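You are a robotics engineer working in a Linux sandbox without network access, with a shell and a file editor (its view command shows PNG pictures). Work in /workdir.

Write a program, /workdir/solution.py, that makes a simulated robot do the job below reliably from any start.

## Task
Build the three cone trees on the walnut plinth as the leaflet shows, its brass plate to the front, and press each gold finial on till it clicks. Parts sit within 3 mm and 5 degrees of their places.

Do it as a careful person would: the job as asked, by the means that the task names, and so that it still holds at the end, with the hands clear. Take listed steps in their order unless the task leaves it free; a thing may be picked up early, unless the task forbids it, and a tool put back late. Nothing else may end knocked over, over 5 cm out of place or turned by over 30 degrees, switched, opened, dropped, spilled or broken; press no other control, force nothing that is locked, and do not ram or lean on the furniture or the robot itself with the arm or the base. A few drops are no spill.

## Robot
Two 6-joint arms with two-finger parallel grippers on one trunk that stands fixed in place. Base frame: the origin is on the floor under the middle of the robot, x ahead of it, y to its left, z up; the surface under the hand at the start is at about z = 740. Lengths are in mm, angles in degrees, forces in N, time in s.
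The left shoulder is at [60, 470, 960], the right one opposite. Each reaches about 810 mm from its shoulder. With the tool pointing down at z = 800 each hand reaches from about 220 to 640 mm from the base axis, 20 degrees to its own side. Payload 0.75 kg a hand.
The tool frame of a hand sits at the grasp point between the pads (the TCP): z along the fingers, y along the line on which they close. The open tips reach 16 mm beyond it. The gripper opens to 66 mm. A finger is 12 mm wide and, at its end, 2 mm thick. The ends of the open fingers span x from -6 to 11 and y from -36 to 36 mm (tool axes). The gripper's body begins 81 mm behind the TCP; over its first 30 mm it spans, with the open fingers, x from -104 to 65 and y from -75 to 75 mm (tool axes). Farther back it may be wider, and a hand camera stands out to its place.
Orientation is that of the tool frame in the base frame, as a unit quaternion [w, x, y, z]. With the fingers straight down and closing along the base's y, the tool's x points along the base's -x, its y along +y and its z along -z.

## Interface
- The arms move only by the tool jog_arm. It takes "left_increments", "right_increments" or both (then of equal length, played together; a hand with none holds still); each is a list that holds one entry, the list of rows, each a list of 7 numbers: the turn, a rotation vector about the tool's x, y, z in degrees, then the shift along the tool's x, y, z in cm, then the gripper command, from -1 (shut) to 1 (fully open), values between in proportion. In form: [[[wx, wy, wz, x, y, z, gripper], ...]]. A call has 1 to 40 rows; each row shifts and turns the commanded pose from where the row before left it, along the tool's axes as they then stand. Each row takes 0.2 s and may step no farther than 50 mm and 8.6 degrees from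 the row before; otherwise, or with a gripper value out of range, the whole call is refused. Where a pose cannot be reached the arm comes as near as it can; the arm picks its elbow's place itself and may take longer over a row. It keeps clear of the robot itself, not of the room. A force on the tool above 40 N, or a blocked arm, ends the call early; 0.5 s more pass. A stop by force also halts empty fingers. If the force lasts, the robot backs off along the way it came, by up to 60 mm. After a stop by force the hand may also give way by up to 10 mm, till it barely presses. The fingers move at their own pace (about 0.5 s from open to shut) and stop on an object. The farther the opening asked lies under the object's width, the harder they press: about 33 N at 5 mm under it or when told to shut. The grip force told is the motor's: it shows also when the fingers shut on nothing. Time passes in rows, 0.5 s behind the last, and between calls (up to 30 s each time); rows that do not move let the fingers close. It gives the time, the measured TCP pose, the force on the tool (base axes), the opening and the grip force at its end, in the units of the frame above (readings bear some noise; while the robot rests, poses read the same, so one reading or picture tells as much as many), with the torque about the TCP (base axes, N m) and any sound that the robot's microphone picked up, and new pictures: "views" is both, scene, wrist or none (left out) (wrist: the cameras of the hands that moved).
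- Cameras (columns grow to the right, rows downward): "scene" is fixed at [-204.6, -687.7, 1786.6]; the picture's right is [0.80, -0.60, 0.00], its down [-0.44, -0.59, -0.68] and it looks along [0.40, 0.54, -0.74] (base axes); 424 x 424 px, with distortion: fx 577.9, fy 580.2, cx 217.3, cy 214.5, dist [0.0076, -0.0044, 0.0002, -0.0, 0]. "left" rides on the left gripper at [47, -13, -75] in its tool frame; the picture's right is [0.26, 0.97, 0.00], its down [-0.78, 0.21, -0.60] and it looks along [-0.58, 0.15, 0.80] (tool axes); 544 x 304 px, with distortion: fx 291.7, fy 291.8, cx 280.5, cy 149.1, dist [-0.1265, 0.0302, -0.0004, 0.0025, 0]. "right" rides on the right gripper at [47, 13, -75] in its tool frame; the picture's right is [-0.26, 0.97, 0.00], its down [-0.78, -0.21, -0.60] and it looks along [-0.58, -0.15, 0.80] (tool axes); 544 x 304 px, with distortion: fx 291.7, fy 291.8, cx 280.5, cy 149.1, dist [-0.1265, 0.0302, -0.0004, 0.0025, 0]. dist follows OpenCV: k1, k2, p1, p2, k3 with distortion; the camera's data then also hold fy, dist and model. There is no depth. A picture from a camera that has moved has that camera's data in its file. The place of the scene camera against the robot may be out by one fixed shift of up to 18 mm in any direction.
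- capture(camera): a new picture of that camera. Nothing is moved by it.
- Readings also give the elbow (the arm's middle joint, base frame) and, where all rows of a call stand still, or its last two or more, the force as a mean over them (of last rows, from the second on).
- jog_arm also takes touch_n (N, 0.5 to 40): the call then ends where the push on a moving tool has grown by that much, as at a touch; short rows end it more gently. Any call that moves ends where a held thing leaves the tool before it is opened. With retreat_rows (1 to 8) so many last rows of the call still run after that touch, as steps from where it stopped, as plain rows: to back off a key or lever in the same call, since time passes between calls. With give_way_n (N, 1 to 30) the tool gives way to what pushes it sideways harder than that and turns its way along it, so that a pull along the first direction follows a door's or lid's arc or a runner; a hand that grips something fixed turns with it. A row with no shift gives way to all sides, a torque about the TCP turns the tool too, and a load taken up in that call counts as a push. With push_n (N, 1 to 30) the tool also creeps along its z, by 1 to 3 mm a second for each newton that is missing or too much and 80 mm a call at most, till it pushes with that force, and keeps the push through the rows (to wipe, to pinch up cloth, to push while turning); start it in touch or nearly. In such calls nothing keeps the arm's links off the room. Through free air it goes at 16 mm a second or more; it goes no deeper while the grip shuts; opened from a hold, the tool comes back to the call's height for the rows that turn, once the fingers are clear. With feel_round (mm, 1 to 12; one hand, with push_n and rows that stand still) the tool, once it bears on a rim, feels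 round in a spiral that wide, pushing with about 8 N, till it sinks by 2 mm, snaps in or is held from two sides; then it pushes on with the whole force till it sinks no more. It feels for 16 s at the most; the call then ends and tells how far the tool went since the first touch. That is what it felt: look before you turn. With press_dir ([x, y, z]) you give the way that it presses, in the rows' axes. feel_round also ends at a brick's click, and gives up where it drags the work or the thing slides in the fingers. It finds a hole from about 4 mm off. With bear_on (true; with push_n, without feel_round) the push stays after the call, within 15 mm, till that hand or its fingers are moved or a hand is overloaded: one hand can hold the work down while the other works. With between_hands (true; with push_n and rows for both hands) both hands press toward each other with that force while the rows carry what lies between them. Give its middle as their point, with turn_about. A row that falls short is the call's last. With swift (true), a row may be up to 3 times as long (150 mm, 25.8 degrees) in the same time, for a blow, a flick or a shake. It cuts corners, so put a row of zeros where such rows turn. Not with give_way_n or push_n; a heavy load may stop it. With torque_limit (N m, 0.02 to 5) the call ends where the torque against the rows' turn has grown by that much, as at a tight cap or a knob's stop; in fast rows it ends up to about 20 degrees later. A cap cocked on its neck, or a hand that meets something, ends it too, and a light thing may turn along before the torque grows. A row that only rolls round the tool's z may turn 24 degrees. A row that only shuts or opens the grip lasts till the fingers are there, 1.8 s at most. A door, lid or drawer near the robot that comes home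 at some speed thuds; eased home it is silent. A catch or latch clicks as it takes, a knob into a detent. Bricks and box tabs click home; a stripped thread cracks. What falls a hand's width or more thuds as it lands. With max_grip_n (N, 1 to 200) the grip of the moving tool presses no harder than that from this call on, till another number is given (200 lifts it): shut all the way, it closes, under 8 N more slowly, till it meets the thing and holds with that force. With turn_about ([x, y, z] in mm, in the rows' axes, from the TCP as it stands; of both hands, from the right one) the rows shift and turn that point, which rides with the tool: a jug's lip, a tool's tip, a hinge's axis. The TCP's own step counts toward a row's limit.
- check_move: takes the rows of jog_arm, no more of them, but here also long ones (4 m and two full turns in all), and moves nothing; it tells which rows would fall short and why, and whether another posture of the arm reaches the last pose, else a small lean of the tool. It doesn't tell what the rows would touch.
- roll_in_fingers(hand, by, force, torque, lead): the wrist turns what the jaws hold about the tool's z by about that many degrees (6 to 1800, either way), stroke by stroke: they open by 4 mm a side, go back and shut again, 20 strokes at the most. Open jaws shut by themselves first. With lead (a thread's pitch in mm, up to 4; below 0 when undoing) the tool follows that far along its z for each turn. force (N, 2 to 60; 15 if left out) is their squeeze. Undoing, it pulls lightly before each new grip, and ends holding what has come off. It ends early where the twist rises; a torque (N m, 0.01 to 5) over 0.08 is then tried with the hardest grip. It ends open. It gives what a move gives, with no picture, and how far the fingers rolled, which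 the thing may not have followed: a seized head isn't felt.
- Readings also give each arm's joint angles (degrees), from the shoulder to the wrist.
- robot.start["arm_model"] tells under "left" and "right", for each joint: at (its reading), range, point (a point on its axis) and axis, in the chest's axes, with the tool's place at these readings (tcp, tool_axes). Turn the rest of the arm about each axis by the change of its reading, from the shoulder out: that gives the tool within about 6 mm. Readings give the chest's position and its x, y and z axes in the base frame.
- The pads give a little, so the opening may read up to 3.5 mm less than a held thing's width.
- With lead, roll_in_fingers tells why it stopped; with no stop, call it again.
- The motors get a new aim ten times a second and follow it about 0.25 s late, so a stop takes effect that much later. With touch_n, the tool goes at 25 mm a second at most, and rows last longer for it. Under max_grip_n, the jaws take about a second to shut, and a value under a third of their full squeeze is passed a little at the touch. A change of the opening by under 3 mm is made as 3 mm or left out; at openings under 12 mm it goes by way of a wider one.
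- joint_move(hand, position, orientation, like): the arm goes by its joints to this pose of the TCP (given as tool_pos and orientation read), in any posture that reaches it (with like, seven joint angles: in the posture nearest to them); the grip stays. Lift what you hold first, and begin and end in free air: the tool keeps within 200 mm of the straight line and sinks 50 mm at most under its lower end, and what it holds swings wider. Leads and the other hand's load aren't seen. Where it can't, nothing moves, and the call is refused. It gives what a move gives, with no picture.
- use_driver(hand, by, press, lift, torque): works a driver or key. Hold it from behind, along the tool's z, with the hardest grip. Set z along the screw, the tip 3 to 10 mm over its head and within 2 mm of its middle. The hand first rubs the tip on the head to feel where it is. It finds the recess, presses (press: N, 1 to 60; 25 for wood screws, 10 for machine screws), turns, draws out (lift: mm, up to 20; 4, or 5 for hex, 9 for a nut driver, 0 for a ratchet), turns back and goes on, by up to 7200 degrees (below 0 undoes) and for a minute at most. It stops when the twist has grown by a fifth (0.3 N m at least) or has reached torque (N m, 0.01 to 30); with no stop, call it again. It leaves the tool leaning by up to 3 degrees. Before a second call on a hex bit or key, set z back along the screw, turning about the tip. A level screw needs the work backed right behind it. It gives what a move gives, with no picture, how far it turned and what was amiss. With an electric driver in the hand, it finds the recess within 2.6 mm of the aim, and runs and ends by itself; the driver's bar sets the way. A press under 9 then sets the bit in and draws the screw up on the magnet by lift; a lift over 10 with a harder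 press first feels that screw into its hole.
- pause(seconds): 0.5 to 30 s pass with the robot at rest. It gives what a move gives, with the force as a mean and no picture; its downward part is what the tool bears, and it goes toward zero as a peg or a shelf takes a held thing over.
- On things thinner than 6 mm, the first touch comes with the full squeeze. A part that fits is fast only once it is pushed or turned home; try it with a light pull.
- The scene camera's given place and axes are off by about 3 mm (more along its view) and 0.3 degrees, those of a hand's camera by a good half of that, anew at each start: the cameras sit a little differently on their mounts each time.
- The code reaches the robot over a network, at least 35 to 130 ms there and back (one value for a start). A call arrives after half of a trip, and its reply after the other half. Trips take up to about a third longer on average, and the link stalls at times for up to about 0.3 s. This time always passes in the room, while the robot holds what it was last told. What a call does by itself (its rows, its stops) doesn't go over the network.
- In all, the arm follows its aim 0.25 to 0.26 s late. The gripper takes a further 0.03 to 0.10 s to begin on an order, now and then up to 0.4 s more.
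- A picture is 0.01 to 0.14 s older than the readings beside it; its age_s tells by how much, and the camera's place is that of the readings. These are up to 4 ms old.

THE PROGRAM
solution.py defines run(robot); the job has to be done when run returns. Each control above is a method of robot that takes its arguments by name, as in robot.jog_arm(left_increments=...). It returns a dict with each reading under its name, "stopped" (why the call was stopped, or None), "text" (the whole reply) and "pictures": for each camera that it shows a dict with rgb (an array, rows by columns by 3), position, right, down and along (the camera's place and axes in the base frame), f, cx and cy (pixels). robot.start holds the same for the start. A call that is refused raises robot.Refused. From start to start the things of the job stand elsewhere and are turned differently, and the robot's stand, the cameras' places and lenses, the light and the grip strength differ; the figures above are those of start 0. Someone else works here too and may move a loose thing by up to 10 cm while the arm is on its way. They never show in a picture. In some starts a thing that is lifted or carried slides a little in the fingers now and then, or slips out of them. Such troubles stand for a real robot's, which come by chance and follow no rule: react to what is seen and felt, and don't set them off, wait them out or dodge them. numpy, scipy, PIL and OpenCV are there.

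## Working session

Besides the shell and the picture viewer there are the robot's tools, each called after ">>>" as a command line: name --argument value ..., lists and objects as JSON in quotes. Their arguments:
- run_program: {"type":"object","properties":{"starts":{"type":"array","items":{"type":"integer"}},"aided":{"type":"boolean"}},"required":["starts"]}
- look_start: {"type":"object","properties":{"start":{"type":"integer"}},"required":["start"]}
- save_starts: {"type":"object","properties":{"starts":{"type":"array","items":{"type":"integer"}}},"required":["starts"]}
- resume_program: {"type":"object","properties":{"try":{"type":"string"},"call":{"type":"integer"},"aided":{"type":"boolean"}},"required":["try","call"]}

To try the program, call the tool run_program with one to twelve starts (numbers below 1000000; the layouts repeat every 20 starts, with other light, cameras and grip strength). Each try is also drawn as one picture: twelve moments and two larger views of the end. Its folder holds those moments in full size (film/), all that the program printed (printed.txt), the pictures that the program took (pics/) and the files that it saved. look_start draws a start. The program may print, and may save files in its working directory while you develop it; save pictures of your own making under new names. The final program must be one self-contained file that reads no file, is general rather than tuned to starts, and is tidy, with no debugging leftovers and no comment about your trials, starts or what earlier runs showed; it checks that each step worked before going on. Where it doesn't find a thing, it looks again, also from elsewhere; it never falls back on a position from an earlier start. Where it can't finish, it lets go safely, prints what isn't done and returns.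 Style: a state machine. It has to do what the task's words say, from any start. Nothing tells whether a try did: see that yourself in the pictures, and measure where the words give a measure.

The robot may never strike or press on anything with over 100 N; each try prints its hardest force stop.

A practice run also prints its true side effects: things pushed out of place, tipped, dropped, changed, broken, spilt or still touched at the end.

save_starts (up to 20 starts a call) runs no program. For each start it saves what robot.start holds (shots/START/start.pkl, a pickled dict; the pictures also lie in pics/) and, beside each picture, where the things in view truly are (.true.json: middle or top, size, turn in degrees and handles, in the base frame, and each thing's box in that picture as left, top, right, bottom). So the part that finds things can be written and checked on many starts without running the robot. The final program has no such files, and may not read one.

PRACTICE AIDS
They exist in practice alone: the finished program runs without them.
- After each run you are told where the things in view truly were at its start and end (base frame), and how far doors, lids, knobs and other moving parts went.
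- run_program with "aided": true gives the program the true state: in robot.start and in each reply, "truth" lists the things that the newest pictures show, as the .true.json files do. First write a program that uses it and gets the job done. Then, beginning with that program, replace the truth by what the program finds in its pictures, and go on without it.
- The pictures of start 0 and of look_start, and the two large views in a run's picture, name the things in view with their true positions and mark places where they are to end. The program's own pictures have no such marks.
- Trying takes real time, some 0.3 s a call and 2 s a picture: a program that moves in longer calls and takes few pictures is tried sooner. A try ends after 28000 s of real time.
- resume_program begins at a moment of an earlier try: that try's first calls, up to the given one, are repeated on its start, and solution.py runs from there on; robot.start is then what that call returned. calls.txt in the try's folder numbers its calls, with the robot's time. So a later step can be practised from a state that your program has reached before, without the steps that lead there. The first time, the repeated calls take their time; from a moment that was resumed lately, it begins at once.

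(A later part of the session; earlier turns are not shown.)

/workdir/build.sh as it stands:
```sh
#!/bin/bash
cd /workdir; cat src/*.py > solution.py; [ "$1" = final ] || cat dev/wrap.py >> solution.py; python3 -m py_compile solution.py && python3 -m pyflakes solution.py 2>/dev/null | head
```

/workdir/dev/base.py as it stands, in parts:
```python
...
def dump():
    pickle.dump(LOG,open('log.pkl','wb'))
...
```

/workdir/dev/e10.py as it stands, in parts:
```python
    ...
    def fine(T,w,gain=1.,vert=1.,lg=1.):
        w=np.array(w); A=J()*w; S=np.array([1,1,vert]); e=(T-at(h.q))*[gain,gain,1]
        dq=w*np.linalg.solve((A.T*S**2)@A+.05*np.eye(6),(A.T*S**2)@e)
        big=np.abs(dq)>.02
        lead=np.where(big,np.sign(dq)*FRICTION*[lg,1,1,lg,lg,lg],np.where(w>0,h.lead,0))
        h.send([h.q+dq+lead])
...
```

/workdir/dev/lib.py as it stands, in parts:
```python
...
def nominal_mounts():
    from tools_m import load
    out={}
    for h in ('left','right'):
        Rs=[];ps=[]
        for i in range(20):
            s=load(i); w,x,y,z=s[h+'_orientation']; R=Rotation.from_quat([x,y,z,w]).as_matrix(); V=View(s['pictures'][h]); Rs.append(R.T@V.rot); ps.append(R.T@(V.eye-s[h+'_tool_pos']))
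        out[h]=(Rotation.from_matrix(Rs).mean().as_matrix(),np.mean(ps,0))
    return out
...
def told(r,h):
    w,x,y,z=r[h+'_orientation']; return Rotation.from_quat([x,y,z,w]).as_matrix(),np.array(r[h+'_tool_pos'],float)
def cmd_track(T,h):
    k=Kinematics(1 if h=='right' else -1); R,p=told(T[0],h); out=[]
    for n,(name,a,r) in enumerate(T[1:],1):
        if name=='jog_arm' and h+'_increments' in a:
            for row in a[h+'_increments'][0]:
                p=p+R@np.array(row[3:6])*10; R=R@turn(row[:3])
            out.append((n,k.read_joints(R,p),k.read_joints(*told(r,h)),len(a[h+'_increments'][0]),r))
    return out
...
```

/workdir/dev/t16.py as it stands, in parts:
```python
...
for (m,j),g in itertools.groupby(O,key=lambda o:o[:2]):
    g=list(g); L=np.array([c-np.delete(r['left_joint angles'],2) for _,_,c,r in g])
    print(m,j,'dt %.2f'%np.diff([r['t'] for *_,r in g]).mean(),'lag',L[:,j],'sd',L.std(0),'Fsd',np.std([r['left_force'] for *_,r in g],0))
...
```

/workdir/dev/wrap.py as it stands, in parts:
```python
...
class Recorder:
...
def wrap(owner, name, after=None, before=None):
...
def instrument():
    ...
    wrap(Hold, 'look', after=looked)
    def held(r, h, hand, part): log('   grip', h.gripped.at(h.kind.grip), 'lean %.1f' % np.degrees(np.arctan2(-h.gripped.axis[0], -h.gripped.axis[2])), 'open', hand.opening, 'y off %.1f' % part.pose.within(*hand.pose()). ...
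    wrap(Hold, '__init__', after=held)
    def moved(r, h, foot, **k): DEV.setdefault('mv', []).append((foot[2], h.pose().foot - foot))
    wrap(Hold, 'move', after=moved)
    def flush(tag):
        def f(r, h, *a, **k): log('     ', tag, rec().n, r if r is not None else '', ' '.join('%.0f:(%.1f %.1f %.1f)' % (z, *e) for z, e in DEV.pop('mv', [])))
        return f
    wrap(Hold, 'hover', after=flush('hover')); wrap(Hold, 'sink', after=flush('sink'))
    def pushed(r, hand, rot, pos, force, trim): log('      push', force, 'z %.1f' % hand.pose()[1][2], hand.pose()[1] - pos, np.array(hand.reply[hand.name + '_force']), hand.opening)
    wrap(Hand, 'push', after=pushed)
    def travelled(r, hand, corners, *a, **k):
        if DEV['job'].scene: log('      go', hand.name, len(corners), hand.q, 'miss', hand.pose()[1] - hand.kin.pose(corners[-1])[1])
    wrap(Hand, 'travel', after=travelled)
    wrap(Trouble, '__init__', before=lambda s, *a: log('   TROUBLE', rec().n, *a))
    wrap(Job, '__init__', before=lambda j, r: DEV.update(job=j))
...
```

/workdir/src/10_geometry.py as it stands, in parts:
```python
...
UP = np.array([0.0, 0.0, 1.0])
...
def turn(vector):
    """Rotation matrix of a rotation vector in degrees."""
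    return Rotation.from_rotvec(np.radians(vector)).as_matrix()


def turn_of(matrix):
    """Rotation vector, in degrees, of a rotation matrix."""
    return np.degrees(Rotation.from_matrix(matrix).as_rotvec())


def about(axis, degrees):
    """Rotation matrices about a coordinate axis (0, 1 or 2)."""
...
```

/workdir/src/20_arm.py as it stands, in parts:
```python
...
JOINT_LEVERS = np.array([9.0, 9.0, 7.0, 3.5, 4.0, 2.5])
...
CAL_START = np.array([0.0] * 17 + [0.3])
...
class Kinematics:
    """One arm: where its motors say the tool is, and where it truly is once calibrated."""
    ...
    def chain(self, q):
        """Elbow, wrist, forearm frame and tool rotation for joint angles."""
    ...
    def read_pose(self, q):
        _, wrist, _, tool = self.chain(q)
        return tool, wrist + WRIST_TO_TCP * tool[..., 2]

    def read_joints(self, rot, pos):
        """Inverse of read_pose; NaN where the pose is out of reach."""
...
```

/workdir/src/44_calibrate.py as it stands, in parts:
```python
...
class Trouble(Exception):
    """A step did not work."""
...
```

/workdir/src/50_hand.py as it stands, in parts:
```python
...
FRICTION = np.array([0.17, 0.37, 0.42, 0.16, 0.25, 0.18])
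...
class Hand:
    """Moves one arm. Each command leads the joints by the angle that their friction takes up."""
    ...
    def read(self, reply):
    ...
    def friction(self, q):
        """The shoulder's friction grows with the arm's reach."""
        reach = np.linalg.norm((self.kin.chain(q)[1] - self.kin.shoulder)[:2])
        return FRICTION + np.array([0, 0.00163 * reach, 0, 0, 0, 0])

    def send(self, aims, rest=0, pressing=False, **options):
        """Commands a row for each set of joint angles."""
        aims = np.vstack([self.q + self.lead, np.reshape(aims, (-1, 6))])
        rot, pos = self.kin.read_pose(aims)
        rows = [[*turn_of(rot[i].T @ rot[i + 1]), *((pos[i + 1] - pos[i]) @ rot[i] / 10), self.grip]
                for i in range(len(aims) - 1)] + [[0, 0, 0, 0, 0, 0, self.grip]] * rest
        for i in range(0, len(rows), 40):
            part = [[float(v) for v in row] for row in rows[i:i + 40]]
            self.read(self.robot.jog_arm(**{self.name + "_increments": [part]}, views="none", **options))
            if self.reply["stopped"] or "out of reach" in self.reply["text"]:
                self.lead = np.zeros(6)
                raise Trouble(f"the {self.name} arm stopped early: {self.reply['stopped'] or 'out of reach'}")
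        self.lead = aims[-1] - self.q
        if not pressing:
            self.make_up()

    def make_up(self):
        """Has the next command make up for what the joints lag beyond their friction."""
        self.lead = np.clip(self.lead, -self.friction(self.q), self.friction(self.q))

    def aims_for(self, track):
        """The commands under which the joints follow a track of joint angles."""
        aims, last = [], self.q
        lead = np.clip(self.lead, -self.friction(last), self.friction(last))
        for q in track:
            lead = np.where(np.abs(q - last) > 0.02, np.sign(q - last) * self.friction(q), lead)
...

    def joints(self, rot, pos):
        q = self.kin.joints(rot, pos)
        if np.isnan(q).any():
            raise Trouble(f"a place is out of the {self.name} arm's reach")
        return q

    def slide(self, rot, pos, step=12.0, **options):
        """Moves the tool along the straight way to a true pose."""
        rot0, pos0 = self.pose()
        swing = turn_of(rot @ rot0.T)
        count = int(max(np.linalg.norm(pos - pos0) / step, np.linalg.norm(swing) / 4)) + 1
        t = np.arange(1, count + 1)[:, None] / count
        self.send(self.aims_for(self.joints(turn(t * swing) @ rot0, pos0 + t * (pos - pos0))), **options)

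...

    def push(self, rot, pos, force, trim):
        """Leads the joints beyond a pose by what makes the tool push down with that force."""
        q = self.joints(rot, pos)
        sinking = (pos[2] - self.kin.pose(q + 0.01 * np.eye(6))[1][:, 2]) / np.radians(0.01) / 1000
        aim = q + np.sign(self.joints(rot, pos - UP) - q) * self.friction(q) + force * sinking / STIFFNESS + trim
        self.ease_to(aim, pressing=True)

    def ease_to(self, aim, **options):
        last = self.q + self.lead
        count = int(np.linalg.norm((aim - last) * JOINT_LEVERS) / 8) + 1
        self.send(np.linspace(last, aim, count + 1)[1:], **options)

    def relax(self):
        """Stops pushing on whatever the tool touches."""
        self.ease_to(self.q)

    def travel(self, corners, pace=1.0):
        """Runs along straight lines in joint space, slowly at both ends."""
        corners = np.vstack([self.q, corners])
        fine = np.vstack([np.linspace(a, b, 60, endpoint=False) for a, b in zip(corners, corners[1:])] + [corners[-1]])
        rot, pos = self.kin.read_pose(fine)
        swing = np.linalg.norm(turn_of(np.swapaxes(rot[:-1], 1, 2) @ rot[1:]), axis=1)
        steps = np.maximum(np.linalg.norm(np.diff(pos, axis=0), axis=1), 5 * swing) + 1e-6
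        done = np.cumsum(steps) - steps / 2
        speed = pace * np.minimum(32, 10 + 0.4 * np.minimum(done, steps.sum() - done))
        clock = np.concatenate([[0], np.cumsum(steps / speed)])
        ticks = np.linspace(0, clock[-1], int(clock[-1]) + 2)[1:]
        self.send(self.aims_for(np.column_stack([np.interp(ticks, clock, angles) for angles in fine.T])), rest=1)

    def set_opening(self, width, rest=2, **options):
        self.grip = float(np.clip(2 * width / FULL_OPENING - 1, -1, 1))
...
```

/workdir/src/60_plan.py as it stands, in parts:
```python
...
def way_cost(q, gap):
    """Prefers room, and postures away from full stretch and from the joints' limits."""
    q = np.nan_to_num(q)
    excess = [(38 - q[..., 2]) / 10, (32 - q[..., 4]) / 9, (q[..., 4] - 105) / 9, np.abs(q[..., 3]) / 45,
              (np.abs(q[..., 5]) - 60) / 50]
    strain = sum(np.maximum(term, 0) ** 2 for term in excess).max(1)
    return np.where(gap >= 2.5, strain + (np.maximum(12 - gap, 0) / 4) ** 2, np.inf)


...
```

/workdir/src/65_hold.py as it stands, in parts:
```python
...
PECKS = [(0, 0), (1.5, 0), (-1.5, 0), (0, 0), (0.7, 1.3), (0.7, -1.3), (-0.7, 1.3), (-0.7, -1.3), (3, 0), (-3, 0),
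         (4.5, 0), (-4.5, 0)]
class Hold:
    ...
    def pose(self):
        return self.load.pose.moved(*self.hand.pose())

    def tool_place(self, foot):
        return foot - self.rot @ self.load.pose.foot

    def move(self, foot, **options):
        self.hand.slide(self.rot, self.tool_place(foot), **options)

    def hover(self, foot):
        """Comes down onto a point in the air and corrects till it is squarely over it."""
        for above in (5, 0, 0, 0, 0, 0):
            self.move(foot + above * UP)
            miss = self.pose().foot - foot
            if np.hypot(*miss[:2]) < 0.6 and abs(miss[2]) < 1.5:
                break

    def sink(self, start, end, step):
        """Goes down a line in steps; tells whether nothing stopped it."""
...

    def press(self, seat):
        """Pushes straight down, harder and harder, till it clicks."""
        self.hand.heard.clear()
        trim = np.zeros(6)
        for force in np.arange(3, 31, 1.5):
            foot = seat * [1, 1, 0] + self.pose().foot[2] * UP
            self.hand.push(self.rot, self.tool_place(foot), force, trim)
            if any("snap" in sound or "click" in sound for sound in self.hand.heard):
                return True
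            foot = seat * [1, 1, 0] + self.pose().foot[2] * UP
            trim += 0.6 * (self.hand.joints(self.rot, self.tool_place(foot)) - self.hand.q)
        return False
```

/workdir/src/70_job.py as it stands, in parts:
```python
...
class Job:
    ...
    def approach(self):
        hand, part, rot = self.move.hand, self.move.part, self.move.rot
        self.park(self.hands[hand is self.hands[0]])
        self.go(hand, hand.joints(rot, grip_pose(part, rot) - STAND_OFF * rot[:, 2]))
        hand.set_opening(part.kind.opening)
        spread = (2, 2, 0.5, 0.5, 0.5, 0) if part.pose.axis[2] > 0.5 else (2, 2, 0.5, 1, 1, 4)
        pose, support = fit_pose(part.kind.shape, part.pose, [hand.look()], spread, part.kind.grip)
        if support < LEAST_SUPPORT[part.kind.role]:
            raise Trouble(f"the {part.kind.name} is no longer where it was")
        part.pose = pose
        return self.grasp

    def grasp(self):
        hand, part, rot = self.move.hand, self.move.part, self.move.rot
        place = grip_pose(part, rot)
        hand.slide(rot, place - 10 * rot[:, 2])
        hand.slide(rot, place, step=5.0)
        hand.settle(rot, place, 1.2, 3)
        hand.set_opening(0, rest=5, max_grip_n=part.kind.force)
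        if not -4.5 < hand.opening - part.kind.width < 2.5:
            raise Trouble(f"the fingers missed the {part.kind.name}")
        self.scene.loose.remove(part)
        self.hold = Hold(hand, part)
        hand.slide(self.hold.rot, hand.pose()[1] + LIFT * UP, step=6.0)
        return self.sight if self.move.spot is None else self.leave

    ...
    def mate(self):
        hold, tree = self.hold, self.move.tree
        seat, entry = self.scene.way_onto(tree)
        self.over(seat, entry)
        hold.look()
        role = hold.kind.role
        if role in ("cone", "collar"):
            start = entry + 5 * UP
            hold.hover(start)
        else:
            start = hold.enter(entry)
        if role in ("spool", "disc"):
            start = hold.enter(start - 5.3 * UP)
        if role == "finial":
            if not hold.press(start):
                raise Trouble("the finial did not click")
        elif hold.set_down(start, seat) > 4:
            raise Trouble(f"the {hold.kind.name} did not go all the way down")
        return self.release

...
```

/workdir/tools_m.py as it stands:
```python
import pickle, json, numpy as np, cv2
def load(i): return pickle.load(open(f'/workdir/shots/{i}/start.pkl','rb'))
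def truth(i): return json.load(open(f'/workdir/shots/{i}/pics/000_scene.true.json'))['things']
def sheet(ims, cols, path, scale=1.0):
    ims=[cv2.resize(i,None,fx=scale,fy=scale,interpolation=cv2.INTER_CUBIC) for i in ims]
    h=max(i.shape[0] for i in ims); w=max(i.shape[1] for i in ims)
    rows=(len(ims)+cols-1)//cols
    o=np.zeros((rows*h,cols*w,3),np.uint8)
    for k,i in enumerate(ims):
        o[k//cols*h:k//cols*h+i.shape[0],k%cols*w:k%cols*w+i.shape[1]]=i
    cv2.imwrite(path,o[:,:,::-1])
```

```bash
cd /workdir
cat > dev/fake.py <<'E'
class Fake:
    """dead-band joints with Cartesian aim noise"""
    def __init__(s,name,q,seed=0,sp=.55,sr=.15,walk=.3,fscale=1.):
        s.name=name; s.k=Kinematics(1 if name=='right' else -1); s.rng=np.random.default_rng(seed); s.q=np.array(q,float); s.R,s.p=s.k.read_pose(s.q)
        s.sp,s.sr,s.walk=sp,sr,walk; s.fs=fscale*np.exp(s.rng.normal(0,.15,6)); s.calls=0; s.start=s.reply()
    def reply(s):
        R,p=s.k.read_pose(s.q); R=R@turn(s.rng.normal(0,.06,3)); x,y,z,w=Rotation.from_matrix(R).as_quat()
        return {s.name+'_orientation':np.round([w,x,y,z],3),s.name+'_tool_pos':np.round(p+s.rng.normal(0,.08,3),1),s.name+'_opening':9,'text':'','stopped':None,s.name+'_joint angles':np.insert(s.q.round(1),2,0)}
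    def jog_arm(s,**k):
        s.calls+=1; rows=np.array(k[s.name+'_increments'][0])
        if abs(rows[:,:6]).max()==0: return s.reply()
        n_p=s.rng.normal(0,s.sp,3); n_r=s.rng.normal(0,s.sr,3); s.p=s.p+s.rng.normal(0,s.sp*s.walk,3); s.R=s.R@turn(s.rng.normal(0,s.sr*s.walk,3))
        for row in rows:
            s.p=s.p+s.R@row[3:6]*10; s.R=s.R@turn(row[:3]); aim=s.k.read_joints(s.R@turn(n_r),s.p+n_p)
            if np.isnan(aim).any(): continue
            f=s.fs*(FRICTION+np.array([0,.00163*np.linalg.norm((s.k.chain(s.q)[1]-s.k.shoulder)[:2]),0,0,0,0]))
            s.q=np.clip(s.q,aim-f,aim+f)
        return s.reply()
E
cat > dev/t17.py <<'E'
exec(open('/workdir/dev/lib.py').read()); exec(open('/workdir/dev/fake.py').read())
POST=[(52.5,44,74,-13,31,20),(45,52,55,10,38,-20),(50,58,42,15,45,-10),(20,30,100,40,30,-50)]
class HB(Hand):
    thr=.4; kap=.8
    def aims_for(self,track):
        aims,last=[],self.q
        for q in track:
            d=q-self.q; mv=np.abs(d)*JOINT_LEVERS>self.thr
            aims.append(np.where(mv,q+np.sign(d)*(self.friction(q)-self.kap*np.array([.08,.1,.2,.2,.15,.2])),self.q))
        return aims
    def make_up(self):
        self.lead=np.clip(self.lead,-self.friction(self.q),self.friction(self.q))
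def trial(H,q,seed,strat):
    rb=Fake('left',np.array(q)+[3,-6,2,5,3,4],seed); h=H(rb,'left'); R,p=h.kin.pose(np.array(q,float)); foot=R.T@[0,0,-50]; T=p+R@foot
    at=lambda: h.pose()[1]+h.pose()[0]@foot-T
    mv=lambda z,**k: h.slide(R,p+z*UP,**k)
    h.travel([h.joints(R,p+17*UP)]); c=rb.calls; strat(mv,at,h,R,p,foot); return np.hypot(*at()[:2]),at()[2],rb.calls-c
def cur(mv,at,*a):
    for z in (7.5,2.5,2.5,2.5,2.5,2.5):
        mv(z)
        if z<5 and np.hypot(*at()[:2])<.6 and abs(at()[2]-2.5)<1.5: break
    mv(0,step=5)
def mono(mv,at,*a):
    for z in (8,3,-1): mv(z)
def run_all(name,H,strat):
    o=[]
    for q in POST:
        r=np.array([trial(H,q,s,strat) for s in range(120)]); o.append('med %.2f p<1.2 %.2f zsd %.1f n %.1f'%(np.median(r[:,0]),(r[:,0]<1.2).mean(),r[:,1].std(),r[:,2].mean()))
    print('%-14s'%name,' | '.join(o))
if __name__=='__main__':
    run_all('cur',Hand,cur); run_all('mono',Hand,mono)
    for thr,kap in ((.4,0),(.4,.7),(.8,.7),(1.2,.7),(.8,1.2)):
        HB.thr,HB.kap=thr,kap; run_all(f'B{thr},{kap} cur',HB,cur); run_all(f'B{thr},{kap} mono',HB,mono)
E
time python3 dev/t17.py
```

```text
cur            med 1.17 p<1.2 0.52 zsd 1.8 n 6.1 | med 1.19 p<1.2 0.51 zsd 2.6 n 6.3 | med 1.16 p<1.2 0.53 zsd 2.9 n 6.2 | med 1.16 p<1.2 0.53 zsd 1.6 n 6.0
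mono           med 1.24 p<1.2 0.47 zsd 1.7 n 3.0 | med 1.24 p<1.2 0.48 zsd 2.4 n 3.0 | med 1.26 p<1.2 0.46 zsd 3.0 n 3.0 | med 1.16 p<1.2 0.52 zsd 1.2 n 3.0
B0.4,0 cur     med 1.11 p<1.2 0.56 zsd 2.1 n 6.0 | med 1.18 p<1.2 0.53 zsd 2.5 n 6.2 | med 1.19 p<1.2 0.50 zsd 3.0 n 6.2 | med 1.29 p<1.2 0.47 zsd 1.6 n 6.0
B0.4,0 mono    med 1.27 p<1.2 0.45 zsd 1.8 n 3.0 | med 1.19 p<1.2 0.51 zsd 2.4 n 3.0 | med 1.21 p<1.2 0.50 zsd 2.9 n 3.0 | med 1.25 p<1.2 0.47 zsd 1.3 n 3.0
B0.4,0.7 cur   med 1.05 p<1.2 0.58 zsd 1.5 n 6.0 | med 1.20 p<1.2 0.49 zsd 2.2 n 6.2 | med 1.05 p<1.2 0.56 zsd 2.3 n 6.2 | med 1.20 p<1.2 0.50 zsd 1.5 n 6.1
B0.4,0.7 mono  med 1.31 p<1.2 0.44 zsd 1.7 n 3.0 | med 1.33 p<1.2 0.44 zsd 2.2 n 3.0 | med 1.32 p<1.2 0.42 zsd 2.7 n 3.0 | med 1.56 p<1.2 0.35 zsd 1.4 n 3.0
B0.8,0.7 cur   med 1.28 p<1.2 0.45 zsd 1.7 n 6.2 | med 1.23 p<1.2 0.47 zsd 2.2 n 6.3 | med 1.13 p<1.2 0.55 zsd 2.4 n 6.5 | med 1.27 p<1.2 0.45 zsd 1.4 n 6.1
B0.8,0.7 mono  med 1.41 p<1.2 0.38 zsd 1.7 n 3.0 | med 1.44 p<1.2 0.37 zsd 2.2 n 3.0 | med 1.44 p<1.2 0.37 zsd 2.7 n 3.0 | med 1.59 p<1.2 0.37 zsd 1.4 n 3.0
B1.2,0.7 cur   med 1.37 p<1.2 0.42 zsd 1.9 n 6.2 | med 1.39 p<1.2 0.35 zsd 2.3 n 6.3 | med 1.29 p<1.2 0.44 zsd 2.4 n 6.5 | med 1.31 p<1.2 0.44 zsd 1.4 n 6.3
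B1.2,0.7 mono  med 1.64 p<1.2 0.31 zsd 1.9 n 3.0 | med 1.46 p<1.2 0.36 zsd 2.3 n 3.0 | med 1.50 p<1.2 0.38 zsd 2.7 n 3.0 | med 1.57 p<1.2 0.36 zsd 1.4 n 3.0
B0.8,1.2 cur   med 1.17 p<1.2 0.51 zsd 1.6 n 6.2 | med 1.17 p<1.2 0.51 zsd 2.2 n 6.4 | med 1.17 p<1.2 0.53 zsd 2.4 n 6.4 | med 1.40 p<1.2 0.40 zsd 1.5 n 6.4
B0.8,1.2 mono  med 1.70 p<1.2 0.27 zsd 1.9 n 3.0 | med 1.58 p<1.2 0.35 zsd 2.1 n 3.0 | med 1.41 p<1.2 0.37 zsd 2.9 n 3.0 | med 1.81 p<1.2 0.26 zsd 1.3 n 3.0
real	0m54.353s
user	0m48.249s
sys	0m0.187s
```

```bash
cd /workdir && cat > dev/e15.py <<'E'
import pickle
def run(robot):
    h=Hand(robot,'left'); k=h.kin; k.cal=CAL_START*0; out=[]; rng=np.random.default_rng(0)
    q0=np.array([15.,5,95,-25,35,10]); h.travel([q0]); cmd=None
    def jog(q,rest=0,n=1,**o):
        nonlocal cmd
        R,p=k.read_pose(np.linspace(cmd,q,n+1)); cmd=np.array(q)
        rows=[[*turn_of(R[i].T@R[i+1]),*((p[i+1]-p[i])@R[i]/10),1] for i in range(n)]+[[0]*6+[1]]*rest
        return robot.jog_arm(left_increments=[[[float(v) for v in r] for r in rows]],views='none',**o)
    def jm(q):
        nonlocal cmd
        R,p=k.read_pose(q); x,y,z,w=Rotation.from_matrix(R).as_quat(); cmd=np.array(q)
        return robot.joint_move(hand='left',position=p.tolist(),orientation=[w,x,y,z],like=np.insert(q,2,0).tolist())
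    d=np.array([.7,.6,-.9,1.3,1.,1.3])
    for m,f in (('jm',jm),('jog',jog),('jog2',jog)):
        jm(q0); q=q0.copy(); rng=np.random.default_rng(0)
        for i in range(36):
            q=q+d*rng.uniform(.8,1.2,6); r=f(q); out.append((m,cmd.copy(),{a:b for a,b in r.items() if a!='pictures'}))
    pickle.dump(out,open('out.pkl','wb'))
E
cat src/10_geometry.py src/20_arm.py src/50_hand.py dev/e15.py > solution.py
```

```text
(no output)
```

>>> run_program --starts '[0]' --aided true

```text
start 0: the program ran to its end; ended at 93 s after 112 calls; force stops 0; side effects: none; picture: runs/020_start0/film.png
truly, at the start (base frame, mm): medium rod middle [490.0, -80.0, 832.0], turned -90.0 degrees; wooden spool middle [259.0, 13.0, 763.0], turned -100.0 degrees; medium disc middle [240.0, 235.0, 756.0], turned -90.0 degrees; striped tree cone middle [347.0, -242.0, 796.0], turned -167.0 degrees; daisy collar middle [484.0, 386.0, 756.0], turned -136.0 degrees; wooden spool middle [538.0, 3.0, 763.0], turned 129.0 degrees; large disc middle [481.0, 213.0, 756.0], turned -5.0 degrees; paisley tree cone middle [474.0, -256.0, 806.0], turned -156.0 degrees; daisy collar middle [271.0, 354.0, 756.0], turned -15.0 degrees; short rod middle [490.0, -10.0, 822.0], turned -90.0 degrees; wooden spool middle [246.0, -101.0, 763.0], turned 162.0 degrees; small disc middle [392.0, 371.0, 756.0], turned 144.0 degrees; brocade tree cone middle [240.0, -265.0, 786.0], turned 50.0 degrees; daisy collar middle [288.0, 438.0, 756.0], turned -47.0 degrees; gold finial middle [436.0, -368.0, 757.0], turned 123.0 degrees; gold finial middle [355.0, -380.0, 761.0], turned -90.0 degrees
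truly, at the end (base frame, mm): medium rod middle [490.0, -80.0, 832.0], turned -90.0 degrees; wooden spool middle [259.0, 13.0, 763.0], turned -100.0 degrees; medium disc middle [240.0, 235.0, 756.0], turned -90.0 degrees; striped tree cone middle [347.0, -242.0, 796.0], turned -167.0 degrees; daisy collar middle [484.0, 386.0, 756.0], turned -136.0 degrees; wooden spool middle [538.0, 3.0, 763.0], turned 129.0 degrees; large disc middle [481.0, 213.0, 756.0], turned -5.0 degrees; paisley tree cone middle [474.0, -256.0, 806.0], turned -156.0 degrees; daisy collar middle [271.0, 354.0, 756.0], turned -15.0 degrees; short rod middle [490.0, -10.0, 822.0], turned -90.0 degrees; wooden spool middle [246.0, -101.0, 763.0], turned 162.0 degrees; small disc middle [392.0, 371.0, 756.0], turned 144.0 degrees; brocade tree cone middle [240.0, -265.0, 786.0], turned 50.0 degrees; daisy collar middle [288.0, 438.0, 756.0], turned -47.0 degrees; gold finial middle [436.0, -368.0, 757.0], turned 123.0 degrees; gold finial middle [355.0, -380.0, 761.0], turned -90.0 degrees
```

```bash
cd /workdir && cat > dev/t18.py <<'E'
exec(open('/workdir/dev/lib.py').read())
O=pickle.load(open(glob.glob('runs/020*/out.pkl')[0],'rb')); k=Kinematics(-1)
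D={}
for m,g in itertools.groupby(O,key=lambda o:o[0]):
    g=list(g)[3:]; C=np.array([c for _,c,r in g]); Q=np.array([(np.delete(r['left_joint angles'],2)) for _,c,r in g]); L=C-Q
    t=np.arange(len(L)); A=np.c_[t*0+1,t]; tr=A@np.linalg.lstsq(A,L,rcond=None)[0]
    R,p=k.read_pose(C); Ra,pa=k.read_pose(Q+tr); er=turn_of(Ra@np.swapaxes(R,1,2)); D[m]=(C,Q,tr,er,pa-p)
    print(m,'mean lag',L.mean(0),'sd',(L-tr).std(0),'pos sd',(pa-p).std(0),'rot sd',er.std(0))
    for name,fn in dict(quat2=lambda R:Rotation.from_quat(np.round(Rotation.from_matrix(R).as_quat(),2)).as_matrix(),
        rotvec1=lambda R:turn(np.round(turn_of(R))),
        **{e:(lambda R,e=e:Rotation.from_euler(e,np.round(Rotation.from_matrix(R).as_euler(e,degrees=True)),degrees=True).as_matrix()) for e in ('xyz','XYZ','ZYZ','zxy')}).items():
        pe=turn_of(fn(R)@np.swapaxes(R,1,2)); print('    ',name,'corr %.2f'%np.corrcoef(pe.ravel(),er.ravel())[0,1],end='')
    print('  pos1mm corr %.2f'%np.corrcoef((np.round(p)-p).ravel(),(pa-p).ravel())[0,1])
print('jog vs jog2',np.corrcoef(D['jog'][3].ravel(),D['jog2'][3].ravel())[0,1],'jog vs jm',np.corrcoef(D['jog'][3].ravel(),D['jm'][3].ravel())[0,1])
E
python3 dev/t18.py
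```

```text
jm mean lag [ 0.16 -0.16 -0.93  0.13  0.18  0.35] sd [0.08 0.09 0.17 0.18 0.22 0.24] pos sd [0.32 0.36 0.43] rot sd [0.13 0.15 0.16]
     quat2 corr -0.20     rotvec1 corr -0.20     xyz corr -0.12     XYZ corr 0.01     ZYZ corr -0.04     zxy corr -0.00  pos1mm corr -0.04
jog mean lag [ 0.16 -0.2  -0.81  0.22  0.02  0.27] sd [0.11 0.16 0.27 0.16 0.25 0.24] pos sd [0.78 0.72 1.  ] rot sd [0.12 0.15 0.14]
     quat2 corr 0.06     rotvec1 corr 0.08     xyz corr -0.16     XYZ corr 0.06     ZYZ corr -0.08     zxy corr -0.05  pos1mm corr 0.03
jog2 mean lag [ 0.1  -0.22 -0.87  0.22  0.11  0.27] sd [0.08 0.15 0.29 0.2  0.26 0.27] pos sd [0.57 0.65 0.99] rot sd [0.13 0.13 0.14]
     quat2 corr -0.13     rotvec1 corr -0.03     xyz corr -0.08     XYZ corr -0.04     ZYZ corr 0.07     zxy corr -0.06  pos1mm corr 0.11
jog vs jog2 0.2256094827382971 jog vs jm 0.06170925435573211
```

```bash
cd /workdir && cat > dev/t18.py <<'E'
exec(open('/workdir/dev/lib.py').read())
O=pickle.load(open(glob.glob('runs/020*/out.pkl')[0],'rb')); k=Kinematics(-1)
for m,g in itertools.groupby(O,key=lambda o:o[0]):
    g=list(g)[3:]; C=np.array([c for _,c,r in g]); Q=np.array([.5*np.delete(r['left_joint angles'],2)+.5*k.read_joints(*told(r,'left')) for _,c,r in g]); L=C-Q
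    t=np.arange(len(L)); A=np.c_[t*0+1,t]; tr=A@np.linalg.lstsq(A,L,rcond=None)[0]
    R,p=k.read_pose(C); Ra,pa=k.read_pose(Q+tr); er=turn_of(Ra@np.swapaxes(R,1,2)); ep=pa-p
    print(m,'pos sd',ep.std(0),'ac',[round(np.corrcoef(e[1:],e[:-1])[0,1],2) for e in np.c_[ep,er].T])
    print('  matrix round corr',[[round(np.corrcoef((np.round(R,2)-R)[:,i,j],(Ra-R)[:,i,j])[0,1],2) for i in range(3)] for j in range(3)])
    def fold(v,e,steps):
        s=[abs(np.mean((e-e.mean())*np.exp(2j*np.pi*v/st)))/e.std() for st in steps]; return '%.3g:%.2f'%(steps[np.argmax(s)],max(s))
    print('  pos',[fold(p[:,i],ep[:,i],np.array([.5,1,2,2.5])) for i in range(3)])
    for nm,f,steps in [('quat',lambda R:Rotation.from_matrix(R).as_quat(canonical=True),[.002,.004,.005,.01]),('rv',lambda R:turn_of(R),[.25,.5,.573,1])]+[(e,lambda R,e=e:Rotation.from_matrix(R).as_euler(e,degrees=True),[.25,.5,.573,1]) for e in('xyz','XYZ','ZYZ','zxy')]:
        v=f(R); e=f(Ra)-v; print('  ',nm,[fold(v[:,i],e[:,i],np.array(steps)) for i in range(v.shape[1])],end='')
    print()
    if m=='jm': print(np.c_[ep,er][:14])
E
python3 dev/t18.py 2>&1 | sed 's/np.float64//g'
```

```text
jm pos sd [0.29 0.29 0.31] ac [(-0.12), (-0.44), (-0.31), (-0.06), (-0.14), (-0.16)]
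  matrix round corr [[(0.05), (0.02), (-0.02)], [(-0.18), (0.04), (0.13)], [(0.02), (0.17), (-0.04)]]
  pos ['1:0.07', '2.5:0.30', '0.5:0.10']
   quat ['0.01:0.38', '0.004:0.24', '0.01:0.19', '0.004:0.25']   rv ['1:0.24', '0.25:0.23', '0.25:0.24']   xyz ['0.573:0.21', '0.573:0.29', '1:0.28']   XYZ ['0.573:0.17', '0.5:0.26', '0.5:0.31']   ZYZ ['0.573:0.20', '0.5:0.19', '0.5:0.30']   zxy ['1:0.20', '0.25:0.25', '0.573:0.25']
[[ 0.7  -0.12  0.4  -0.18 -0.14 -0.01]
 [-0.1   0.46  0.47  0.14  0.21  0.21]
 [-0.13 -0.05 -0.09 -0.05 -0.02 -0.  ]
 [-0.11  0.44 -0.36  0.18 -0.04 -0.15]
 [-0.24 -0.13  0.36  0.08 -0.18  0.13]
 [-0.32  0.11 -0.22 -0.15 -0.13 -0.13]
 [-0.1   0.24 -0.16 -0.09  0.12 -0.11]
 [ 0.28 -0.35 -0.   -0.03  0.06  0.17]
 [-0.31 -0.36 -0.31  0.14  0.25  0.19]
 [ 0.15  0.5  -0.38  0.01  0.14 -0.19]
 [-0.35 -0.57 -0.04  0.   -0.09  0.06]
 [-0.14  0.3  -0.09 -0.03 -0.02 -0.29]
 [ 0.03 -0.32  0.17 -0.21 -0.13 -0.06]
 [ 0.36 -0.21 -0.32  0.11 -0.04 -0.2 ]]
jog pos sd [0.74 0.65 0.94] ac [(0.68), (0.34), (0.68), (-0.22), (-0.35), (0.08)]
  matrix round corr [[(-0.13), (0.19), (0.04)], [(0.06), (-0.07), (-0.13)], [(0.03), (-0.17), (0.06)]]
  pos ['2.5:0.12', '2:0.18', '2.5:0.21']
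   quat ['0.004:0.28', '0.01:0.33', '0.004:0.20', '0.004:0.29']   rv ['1:0.26', '0.573:0.25', '1:0.38']   xyz ['0.5:0.24', '0.25:0.36', '0.5:0.33']   XYZ ['1:0.17', '1:0.17', '0.5:0.09']   ZYZ ['0.25:0.19', '0.5:0.27', '0.5:0.18']   zxy ['0.573:0.31', '0.25:0.26', '1:0.30']
jog2 pos sd [0.56 0.61 0.89] ac [(0.46), (0.4), (0.66), (0.11), (-0.26), (-0.34)]
  matrix round corr [[(-0.02), (0.18), (-0.27)], [(-0.05), (0.05), (0.18)], [(-0.11), (-0.02), (0.35)]]
  pos ['0.5:0.13', '2.5:0.38', '2.5:0.16']
   quat ['0.005:0.24', '0.004:0.11', '0.01:0.20', '0.01:0.19']   rv ['1:0.17', '0.573:0.21', '0.573:0.31']   xyz ['1:0.26', '0.25:0.33', '0.25:0.23']   XYZ ['0.573:0.21', '0.5:0.23', '0.5:0.18']   ZYZ ['1:0.24', '0.573:0.18', '1:0.19']   zxy ['0.5:0.16', '0.573:0.22', '1:0.33']
```

```bash
cd /workdir && cat > dev/t18.py <<'E'
exec(open('/workdir/dev/lib.py').read())
O=pickle.load(open(glob.glob('runs/020*/out.pkl')[0],'rb')); k=Kinematics(-1)
def fold(v,e,steps):
    steps=np.array(steps); s=[np.mean([abs(np.mean((e[:,i]-e[:,i].mean())*np.exp(2j*np.pi*v[:,i]/st)))/e[:,i].std() for i in range(v.shape[1])]) for st in steps]; return '%.3g:%.2f'%(steps[np.argmax(s)],max(s))
tl=lambda v,R:(v[:,None]@R)[:,0]
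for m,g in itertools.groupby(O,key=lambda o:o[0]):
    g=list(g)[3:]; C=np.array([c for _,c,r in g]); Q=np.array([.5*np.delete(r['left_joint angles'],2)+.5*k.read_joints(*told(r,'left')) for _,c,r in g]); L=C-Q
    t=np.arange(len(L)); A=np.c_[t*0+1,t]; tr=A@np.linalg.lstsq(A,L,rcond=None)[0]
    R,p=k.read_pose(C); Ra,pa=k.read_pose(Q+tr); Rm,pm=k.read_pose(Q); pm=np.array([told(r,'left')[1] for _,c,r in g]); T=lambda R:np.swapaxes(R,1,2); er=turn_of(Ra@T(R)); ep=pa-p
    print(m)
    for nm,(Rp,pp) in dict(meas=(Rm,pm),cmd=(R,p),aim=(Ra,pa)).items():
        dp=p[1:]-pp[:-1]; dr=turn_of(R[1:]@T(Rp[:-1])); S=(.5,1,2); U=(.25,.5,.573,1)
        print('  ',nm,'pos base',fold(dp,ep[1:],S),'tool',fold(tl(dp,Rp[:-1]),tl(ep[1:],Rp[:-1]),S),'| dpos base',fold(dp,np.diff(ep,axis=0),S),'tool',fold(tl(dp,Rp[:-1]),tl(np.diff(ep,axis=0),Rp[:-1]),S),
          '| rot base',fold(dr,er[1:],U),'tool',fold(tl(dr,Rp[:-1]),tl(er[1:],Rp[:-1]),U),'| drot',fold(dr,np.diff(er,axis=0),U),fold(tl(dr,Rp[:-1]),tl(np.diff(er,axis=0),Rp[:-1]),U))
    print('   sd of diff pos',np.diff(ep,axis=0).std(0),'tool-frame rot sd',tl(er,R).std(0),'kurt',[(round(float(((e-e.mean())**4).mean()/e.var()**2),1)) for e in np.c_[ep,er].T])
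    # unknown frame: search direction for periodicity of position error
    best=[]
    for yaw in np.arange(-90,90,.1):
        M=about(2,yaw); v=p@M; e=(ep if m=='jm' else ep)@M; best.append((np.mean([abs(np.mean(e[:,i]*np.exp(2j*np.pi*v[:,i])))/e[:,i].std() for i in (0,1)]),yaw))
    print('   yaw search',max(best))
E
python3 dev/t18.py 2>&1 | sed 's/np.float64//g'
```

```text
jm
   meas pos base 2:0.25 tool 2:0.17 | dpos base 1:0.21 tool 2:0.18 | rot base 0.573:0.27 tool 0.573:0.22 | drot 0.5:0.23 0.573:0.21
   cmd pos base 0.5:0.30 tool 1:0.23 | dpos base 1:0.20 tool 0.5:0.30 | rot base 1:0.21 tool 1:0.20 | drot 0.573:0.19 0.573:0.16
   aim pos base 0.5:0.20 tool 2:0.13 | dpos base 0.5:0.18 tool 2:0.17 | rot base 0.5:0.30 tool 0.25:0.16 | drot 0.5:0.22 0.25:0.16
   sd of diff pos [0.42 0.5  0.51] tool-frame rot sd [0.13 0.13 0.16] kurt [3.1, 2.2, 2.1, 2.1, 1.9, 1.8]
   yaw search ((0.3230198028009781), (-44.900000000002564))
jog
   meas pos base 2:0.24 tool 1:0.20 | dpos base 2:0.27 tool 2:0.17 | rot base 0.573:0.21 tool 0.25:0.23 | drot 0.5:0.26 0.25:0.23
   cmd pos base 2:0.23 tool 2:0.24 | dpos base 2:0.16 tool 2:0.20 | rot base 0.573:0.22 tool 0.573:0.25 | drot 0.573:0.16 0.573:0.21
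   aim pos base 2:0.24 tool 2:0.16 | dpos base 2:0.26 tool 2:0.14 | rot base 0.573:0.22 tool 0.573:0.18 | drot 0.5:0.24 0.5:0.22
   sd of diff pos [0.6  0.75 0.75] tool-frame rot sd [0.11 0.14 0.14] kurt [4.3, 2.1, 2.4, 2.9, 2.2, 2.2]
   yaw search ((0.3335362992521729), (-16.30000000000419))
jog2
   meas pos base 0.5:0.19 tool 1:0.22 | dpos base 2:0.16 tool 1:0.26 | rot base 0.573:0.23 tool 1:0.16 | drot 0.25:0.19 1:0.22
   cmd pos base 0.5:0.23 tool 2:0.22 | dpos base 1:0.25 tool 2:0.14 | rot base 0.25:0.18 tool 0.573:0.17 | drot 0.5:0.18 0.5:0.18
   aim pos base 1:0.26 tool 0.5:0.23 | dpos base 2:0.20 tool 0.5:0.19 | rot base 0.573:0.26 tool 0.5:0.19 | drot 0.573:0.19 0.573:0.20
   sd of diff pos [0.59 0.67 0.74] tool-frame rot sd [0.13 0.11 0.13] kurt [3.3, 2.1, 3.2, 2.3, 3.1, 2.3]
   yaw search ((0.37880459752464213), (-58.20000000000181))
```

```bash
cd /workdir
sed -i 's/sp=.55,sr=.15,walk=.3/sp=.3,sr=.145,walk=1.4/; s/; s.R=s.R@turn(s.rng.normal(0,s.sr\*s.walk,3))//' dev/fake.py
cat > dev/t19.py <<'E'
src=open('/workdir/dev/t17.py').read().split("if __name__")[0]; exec(src)
class HC(Hand):
    g=.5; sym=True; thr=.3; kap=0.; centre=False
    def send(self,aims,**k):
        self.q0=self.q; super().send(aims,**k)
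    def make_up(self):
        f=self.friction(self.q); d=self.q-self.q0; ex=np.clip(self.lead,-f,f)
        if self.sym: ex=np.where(np.abs(d)*JOINT_LEVERS>.9,np.sign(d)*f,ex)
        g=1 if np.linalg.norm(d*JOINT_LEVERS)>40 else self.g
        self.lead=self.lead+g*(ex-self.lead)
    def aims_for(self,track):
        aims=[]; lead=np.clip(self.lead,-self.friction(self.q),self.friction(self.q))
        for q in track:
            d=q-self.q; w=np.clip(d*JOINT_LEVERS/self.thr,-1,1)
            aims.append(q+w*(self.friction(q)-self.kap*np.array([.08,.1,.2,.2,.15,.2])))
        return aims
def two(mv,at,*a):
    for z in (9,5,2,-1): mv(z)
def run_all(name,H,strat):
    r=np.array([[trial(H,q,s,strat) for s in range(70)] for q in POST])
    print('%-26s'%name,'med',np.median(r[...,0],1),'p<1.2 %.2f'%(r[...,0]<1.2).mean(),'zsd',r[...,1].std(1),'zmean %.1f'%r[...,1].mean(),'n %.1f'%r[...,2].mean(),flush=True)
run_all('cur two',Hand,two)
for g,sym,thr,kap in ((.5,0,.3,0),(.5,1,.3,0),(.3,1,.3,0),(.5,1,.3,.7),(.5,1,1,0),(.5,1,1,.5),(.5,0,1,.5),(.5,1,2,0),(.7,1,1,.5),(.5,1,.5,1.)):
    HC.g,HC.sym,HC.thr,HC.kap=g,sym,thr,kap; run_all(f'{g,sym,thr,kap} two',HC,two)
E
time python3 dev/t19.py
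```

```text
cur two                    med [1.06 1.11 1.27 1.18] p<1.2 0.53 zsd [1.82 2.44 2.88 1.21] zmean -2.6 n 4.0
(0.5, 0, 0.3, 0) two       med [0.94 1.05 1.12 1.02] p<1.2 0.60 zsd [1.62 2.48 2.86 1.22] zmean -1.9 n 4.0
(0.5, 1, 0.3, 0) two       med [0.97 0.89 1.2  1.11] p<1.2 0.59 zsd [1.25 2.88 4.63 0.98] zmean -1.0 n 4.0
(0.3, 1, 0.3, 0) two       med [0.9  0.98 0.98 0.9 ] p<1.2 0.65 zsd [1.25 2.09 3.54 0.95] zmean -0.9 n 4.0
(0.5, 1, 0.3, 0.7) two     med [1.01 0.84 1.12 1.07] p<1.2 0.61 zsd [1.4  2.74 4.36 1.02] zmean -0.4 n 4.0
(0.5, 1, 1, 0) two         med [1.04 1.07 1.05 1.05] p<1.2 0.60 zsd [1.47 3.28 4.13 0.99] zmean -1.1 n 4.0
(0.5, 1, 1, 0.5) two       med [1.09 0.94 1.22 0.92] p<1.2 0.61 zsd [1.35 3.51 4.4  0.91] zmean -0.8 n 4.0
(0.5, 0, 1, 0.5) two       med [1.09 1.06 0.97 1.09] p<1.2 0.57 zsd [1.7  2.03 2.7  1.34] zmean -1.1 n 4.0
(0.5, 1, 2, 0) two         med [1.18 0.96 1.37 1.19] p<1.2 0.53 zsd [1.53 1.94 4.56 1.11] zmean -1.0 n 4.0
(0.7, 1, 1, 0.5) two       med [1.1  0.9  1.35 1.06] p<1.2 0.55 zsd [1.5  3.38 5.42 1.06] zmean -0.8 n 4.0
(0.5, 1, 0.5, 1.0) two     med [1.18 0.99 1.1  1.18] p<1.2 0.54 zsd [1.31 3.33 5.35 1.13] zmean -0.2 n 4.0
real	0m24.758s
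user	0m22.844s
sys	0m0.100s
```

```bash
cd /workdir && python3 - <<'E'
def sub(f,a,b):
    s=open(f).read(); assert s.count(a)==1,(f,a); open(f,'w').write(s.replace(a,b))
def between(f,a,b,new):
    s=open(f).read(); i=s.index(a); j=s.index(b,i) if b else len(s); open(f,'w').write(s[:i]+new+s[j:])
f='src/50_hand.py'
sub(f,"def send(self, aims, rest=0, pressing=False, **options):","def send(self, aims, rest=0, **options):")
between(f,"        self.lead = aims[-1] - self.q\n","    def joints(self",'''        self.lead = aims[-1] - self.q

    def make_up(self, share, expected=0.0):
        """Has the next commands make up for a share of what the joints lag beyond their friction."""
        lag, friction = self.lead - expected, self.friction(self.q)
        self.lead = self.lead - share * (lag - np.clip(lag, -friction, friction))

    def aims_for(self, track):
        """The commands under which the joints follow a track of joint angles."""
        ways = np.diff(np.vstack([self.q, track]), axis=0) * JOINT_LEVERS
        return [q + np.clip(way * len(track) / 0.3, -1, 1) * self.friction(q) for q, way in zip(track, ways)]

''')
between(f,"    def slide(self","    def push(self",'''    def slide(self, rot, pos, step=12.0, free=True, **options):
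        """Moves the tool along the straight way to a true pose; free tells that it meets nothing."""
        rot0, pos0 = self.pose()
        swing, length = turn_of(rot @ rot0.T), np.linalg.norm(pos - pos0)
        count = int(max(length / step, np.linalg.norm(swing) / 4)) + 1
        t = np.arange(1, count + 1)[:, None] / count
        self.send(self.aims_for(self.joints(turn(t * swing) @ rot0, pos0 + t * (pos - pos0))), **options)
        if free:
            self.make_up(0.45 if length < 30 else 0.8)

    def settle(self, rot, pos, within, tries):
        """Corrects till the tool is at the pose."""
        for _ in range(tries):
            if np.linalg.norm(self.pose()[1] - pos) < within:
                break
            self.slide(rot, pos)

''')
sub(f,"self.ease_to(aim, pressing=True)","self.ease_to(aim)")
sub(f,"def ease_to(self, aim, **options):","def ease_to(self, aim):")
sub(f,"[1:], **options)\n\n    def relax","[1:])\n\n    def relax")
sub(f,"for angles in fine.T])), rest=1)\n","for angles in fine.T])), rest=1)\n        self.make_up(1.0)\n")
f='src/65_hold.py'
between(f,"    def hover(self","    def press(self",'''    def sink(self, start, end, step, patience):
        """Works the foot down a line to its end; False once it makes no headway so many times."""
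        aim = lowest = self.pose().foot[2]
        stalls = 0
        while lowest > end[2] and stalls < patience:
            aim = max(aim - step, lowest - max(step, 6), end[2] - 3.5)
            foot = end + (start - end) * np.clip((aim - end[2]) / (start[2] - end[2]), 0, 1)
            self.move(foot * [1, 1, 0] + aim * UP, step=5.0, free=False)
            height = self.pose().foot[2]
            reached, wanted = (self.hand.joints(self.rot, self.tool_place(foot * [1, 1, 0] + z * UP)) for z in (height, aim))
            self.hand.make_up(0.45, (wanted - reached) * np.clip(1 - (lowest - height) / step, 0, 1))
            stalls = stalls + (height > aim + 3) if height > lowest - 0.8 else 0
            lowest = min(lowest, height)
        return lowest <= end[2]

    def enter(self, mouth):
        """Pecks about a mouth till the foot passes it; gives the place at which it did."""
        for along, across in PECKS:
            spot = mouth + along * np.cross(self.rot[:, 1], UP) + across * self.rot[:, 1] * [1, 1, 0]
            for above in (8, 5, 2.5):
                self.move(spot + above * UP)
            if self.sink(spot, spot - 4 * UP, 2.5, 3):
                return spot - 4 * UP
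            self.move(spot + 3 * UP, free=False)
        raise Trouble(f"the {self.kind.name} did not go on")

    def set_down(self, start, seat):
        """Lowers the part till it is on its seat or bears on something; gives its height over the seat."""
        near = seat + (start - seat) * min(0.9, 8 / (start[2] - seat[2]))
        if self.sink(start, near, 8, 4):
            self.sink(near, seat - (2 if self.kind.role == "collar" else -0.5) * UP, 2.5, 3)
        return self.pose().foot[2] - seat[2]

''')
f='src/70_job.py'
sub(f,"""        hand.slide(rot, place - 10 * rot[:, 2])
        hand.slide(rot, place, step=5.0)
        hand.settle(rot, place, 1.2, 3)
""","""        for back in (20, 8, 0):
            hand.slide(rot, place - back * rot[:, 2])
        hand.settle(rot, place, 2.0, 3)
""")
sub(f,"""            hold.hover(start)
""","""            hold.move(start)
""")
sub(f,"start = hold.enter(start - 5.3 * UP)","start = hold.enter(entry - 12.3 * UP)")
sub(f,"hold.set_down(start, seat) > 4:","hold.set_down(start, seat) > (12 if role == 'rod' else 4):")
sub('src/60_plan.py',"(38 - q[..., 2]) / 10","(60 - q[..., 2]) / 22")
f='dev/wrap.py'
sub(f,"wrap(Hold, 'hover', after=flush('hover')); ","")
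E
./build.sh
```

```text
(no output)
```

>>> run_program --starts '[23]' --aided true

```text
start 23: the program ran to its end; ended at 355 s after 277 calls; force stops 0; side effects: tr spool2 is still touched; picture: runs/021_start23/film.png
truly, at the start (base frame, mm): medium rod middle [590.0, -80.0, 832.0], turned -90.0 degrees; wooden spool middle [598.0, 172.0, 763.0], turned 2.0 degrees; medium disc middle [340.0, 235.0, 756.0], turned -90.0 degrees; striped tree cone middle [455.0, -265.0, 796.0], turned -90.0 degrees; daisy collar middle [555.0, 360.0, 756.0], turned -90.0 degrees; long rod middle [590.0, 60.0, 842.0], turned -90.0 degrees; wooden spool middle [373.0, 168.0, 763.0], turned 89.0 degrees; large disc middle [606.0, 250.0, 756.0], turned 75.0 degrees; paisley tree cone middle [578.0, -285.0, 806.0], turned 120.0 degrees; daisy collar middle [466.0, 390.0, 756.0], turned -45.0 degrees; short rod middle [590.0, -10.0, 822.0], turned -90.0 degrees; wooden spool middle [504.0, 193.0, 763.0], turned 157.0 degrees; small disc middle [473.0, 267.0, 756.0], turned -73.0 degrees; brocade tree cone middle [364.0, -281.0, 786.0], turned -2.0 degrees; daisy collar middle [369.0, 333.0, 756.0], turned -2.0 degrees; gold finial middle [545.0, -380.0, 761.0], turned -90.0 degrees
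truly, at the end (base frame, mm): medium rod middle [453.0, 94.0, 838.0], turned -72.0 degrees; wooden spool middle [453.0, 94.0, 791.0], turned -8.0 degrees; medium disc middle [338.0, 235.0, 756.0], turned -90.0 degrees; striped tree cone middle [454.0, -264.0, 796.0], turned -90.0 degrees; daisy collar middle [553.0, 361.0, 756.0], turned -90.0 degrees; long rod middle [452.0, -8.0, 848.0], turned -80.0 degrees; wooden spool middle [453.0, -9.0, 791.0], turned 29.0 degrees; large disc middle [604.0, 251.0, 756.0], turned 75.0 degrees; paisley tree cone middle [577.0, -284.0, 806.0], turned 120.0 degrees; daisy collar middle [464.0, 391.0, 756.0], turned -45.0 degrees; short rod middle [454.0, -115.0, 828.0], turned -179.0 degrees; wooden spool middle [504.0, 192.0, 808.0], turned 158.0 degrees; small disc middle [471.0, 268.0, 756.0], turned -73.0 degrees; brocade tree cone middle [363.0, -281.0, 786.0], turned -2.0 degrees; daisy collar middle [367.0, 333.0, 756.0], turned -1.0 degrees; gold finial middle [544.0, -379.0, 761.0], turned -90.0 degrees
trouble: the tree was not seen
built [1, 2, 2] calls 277 cpu 23
```

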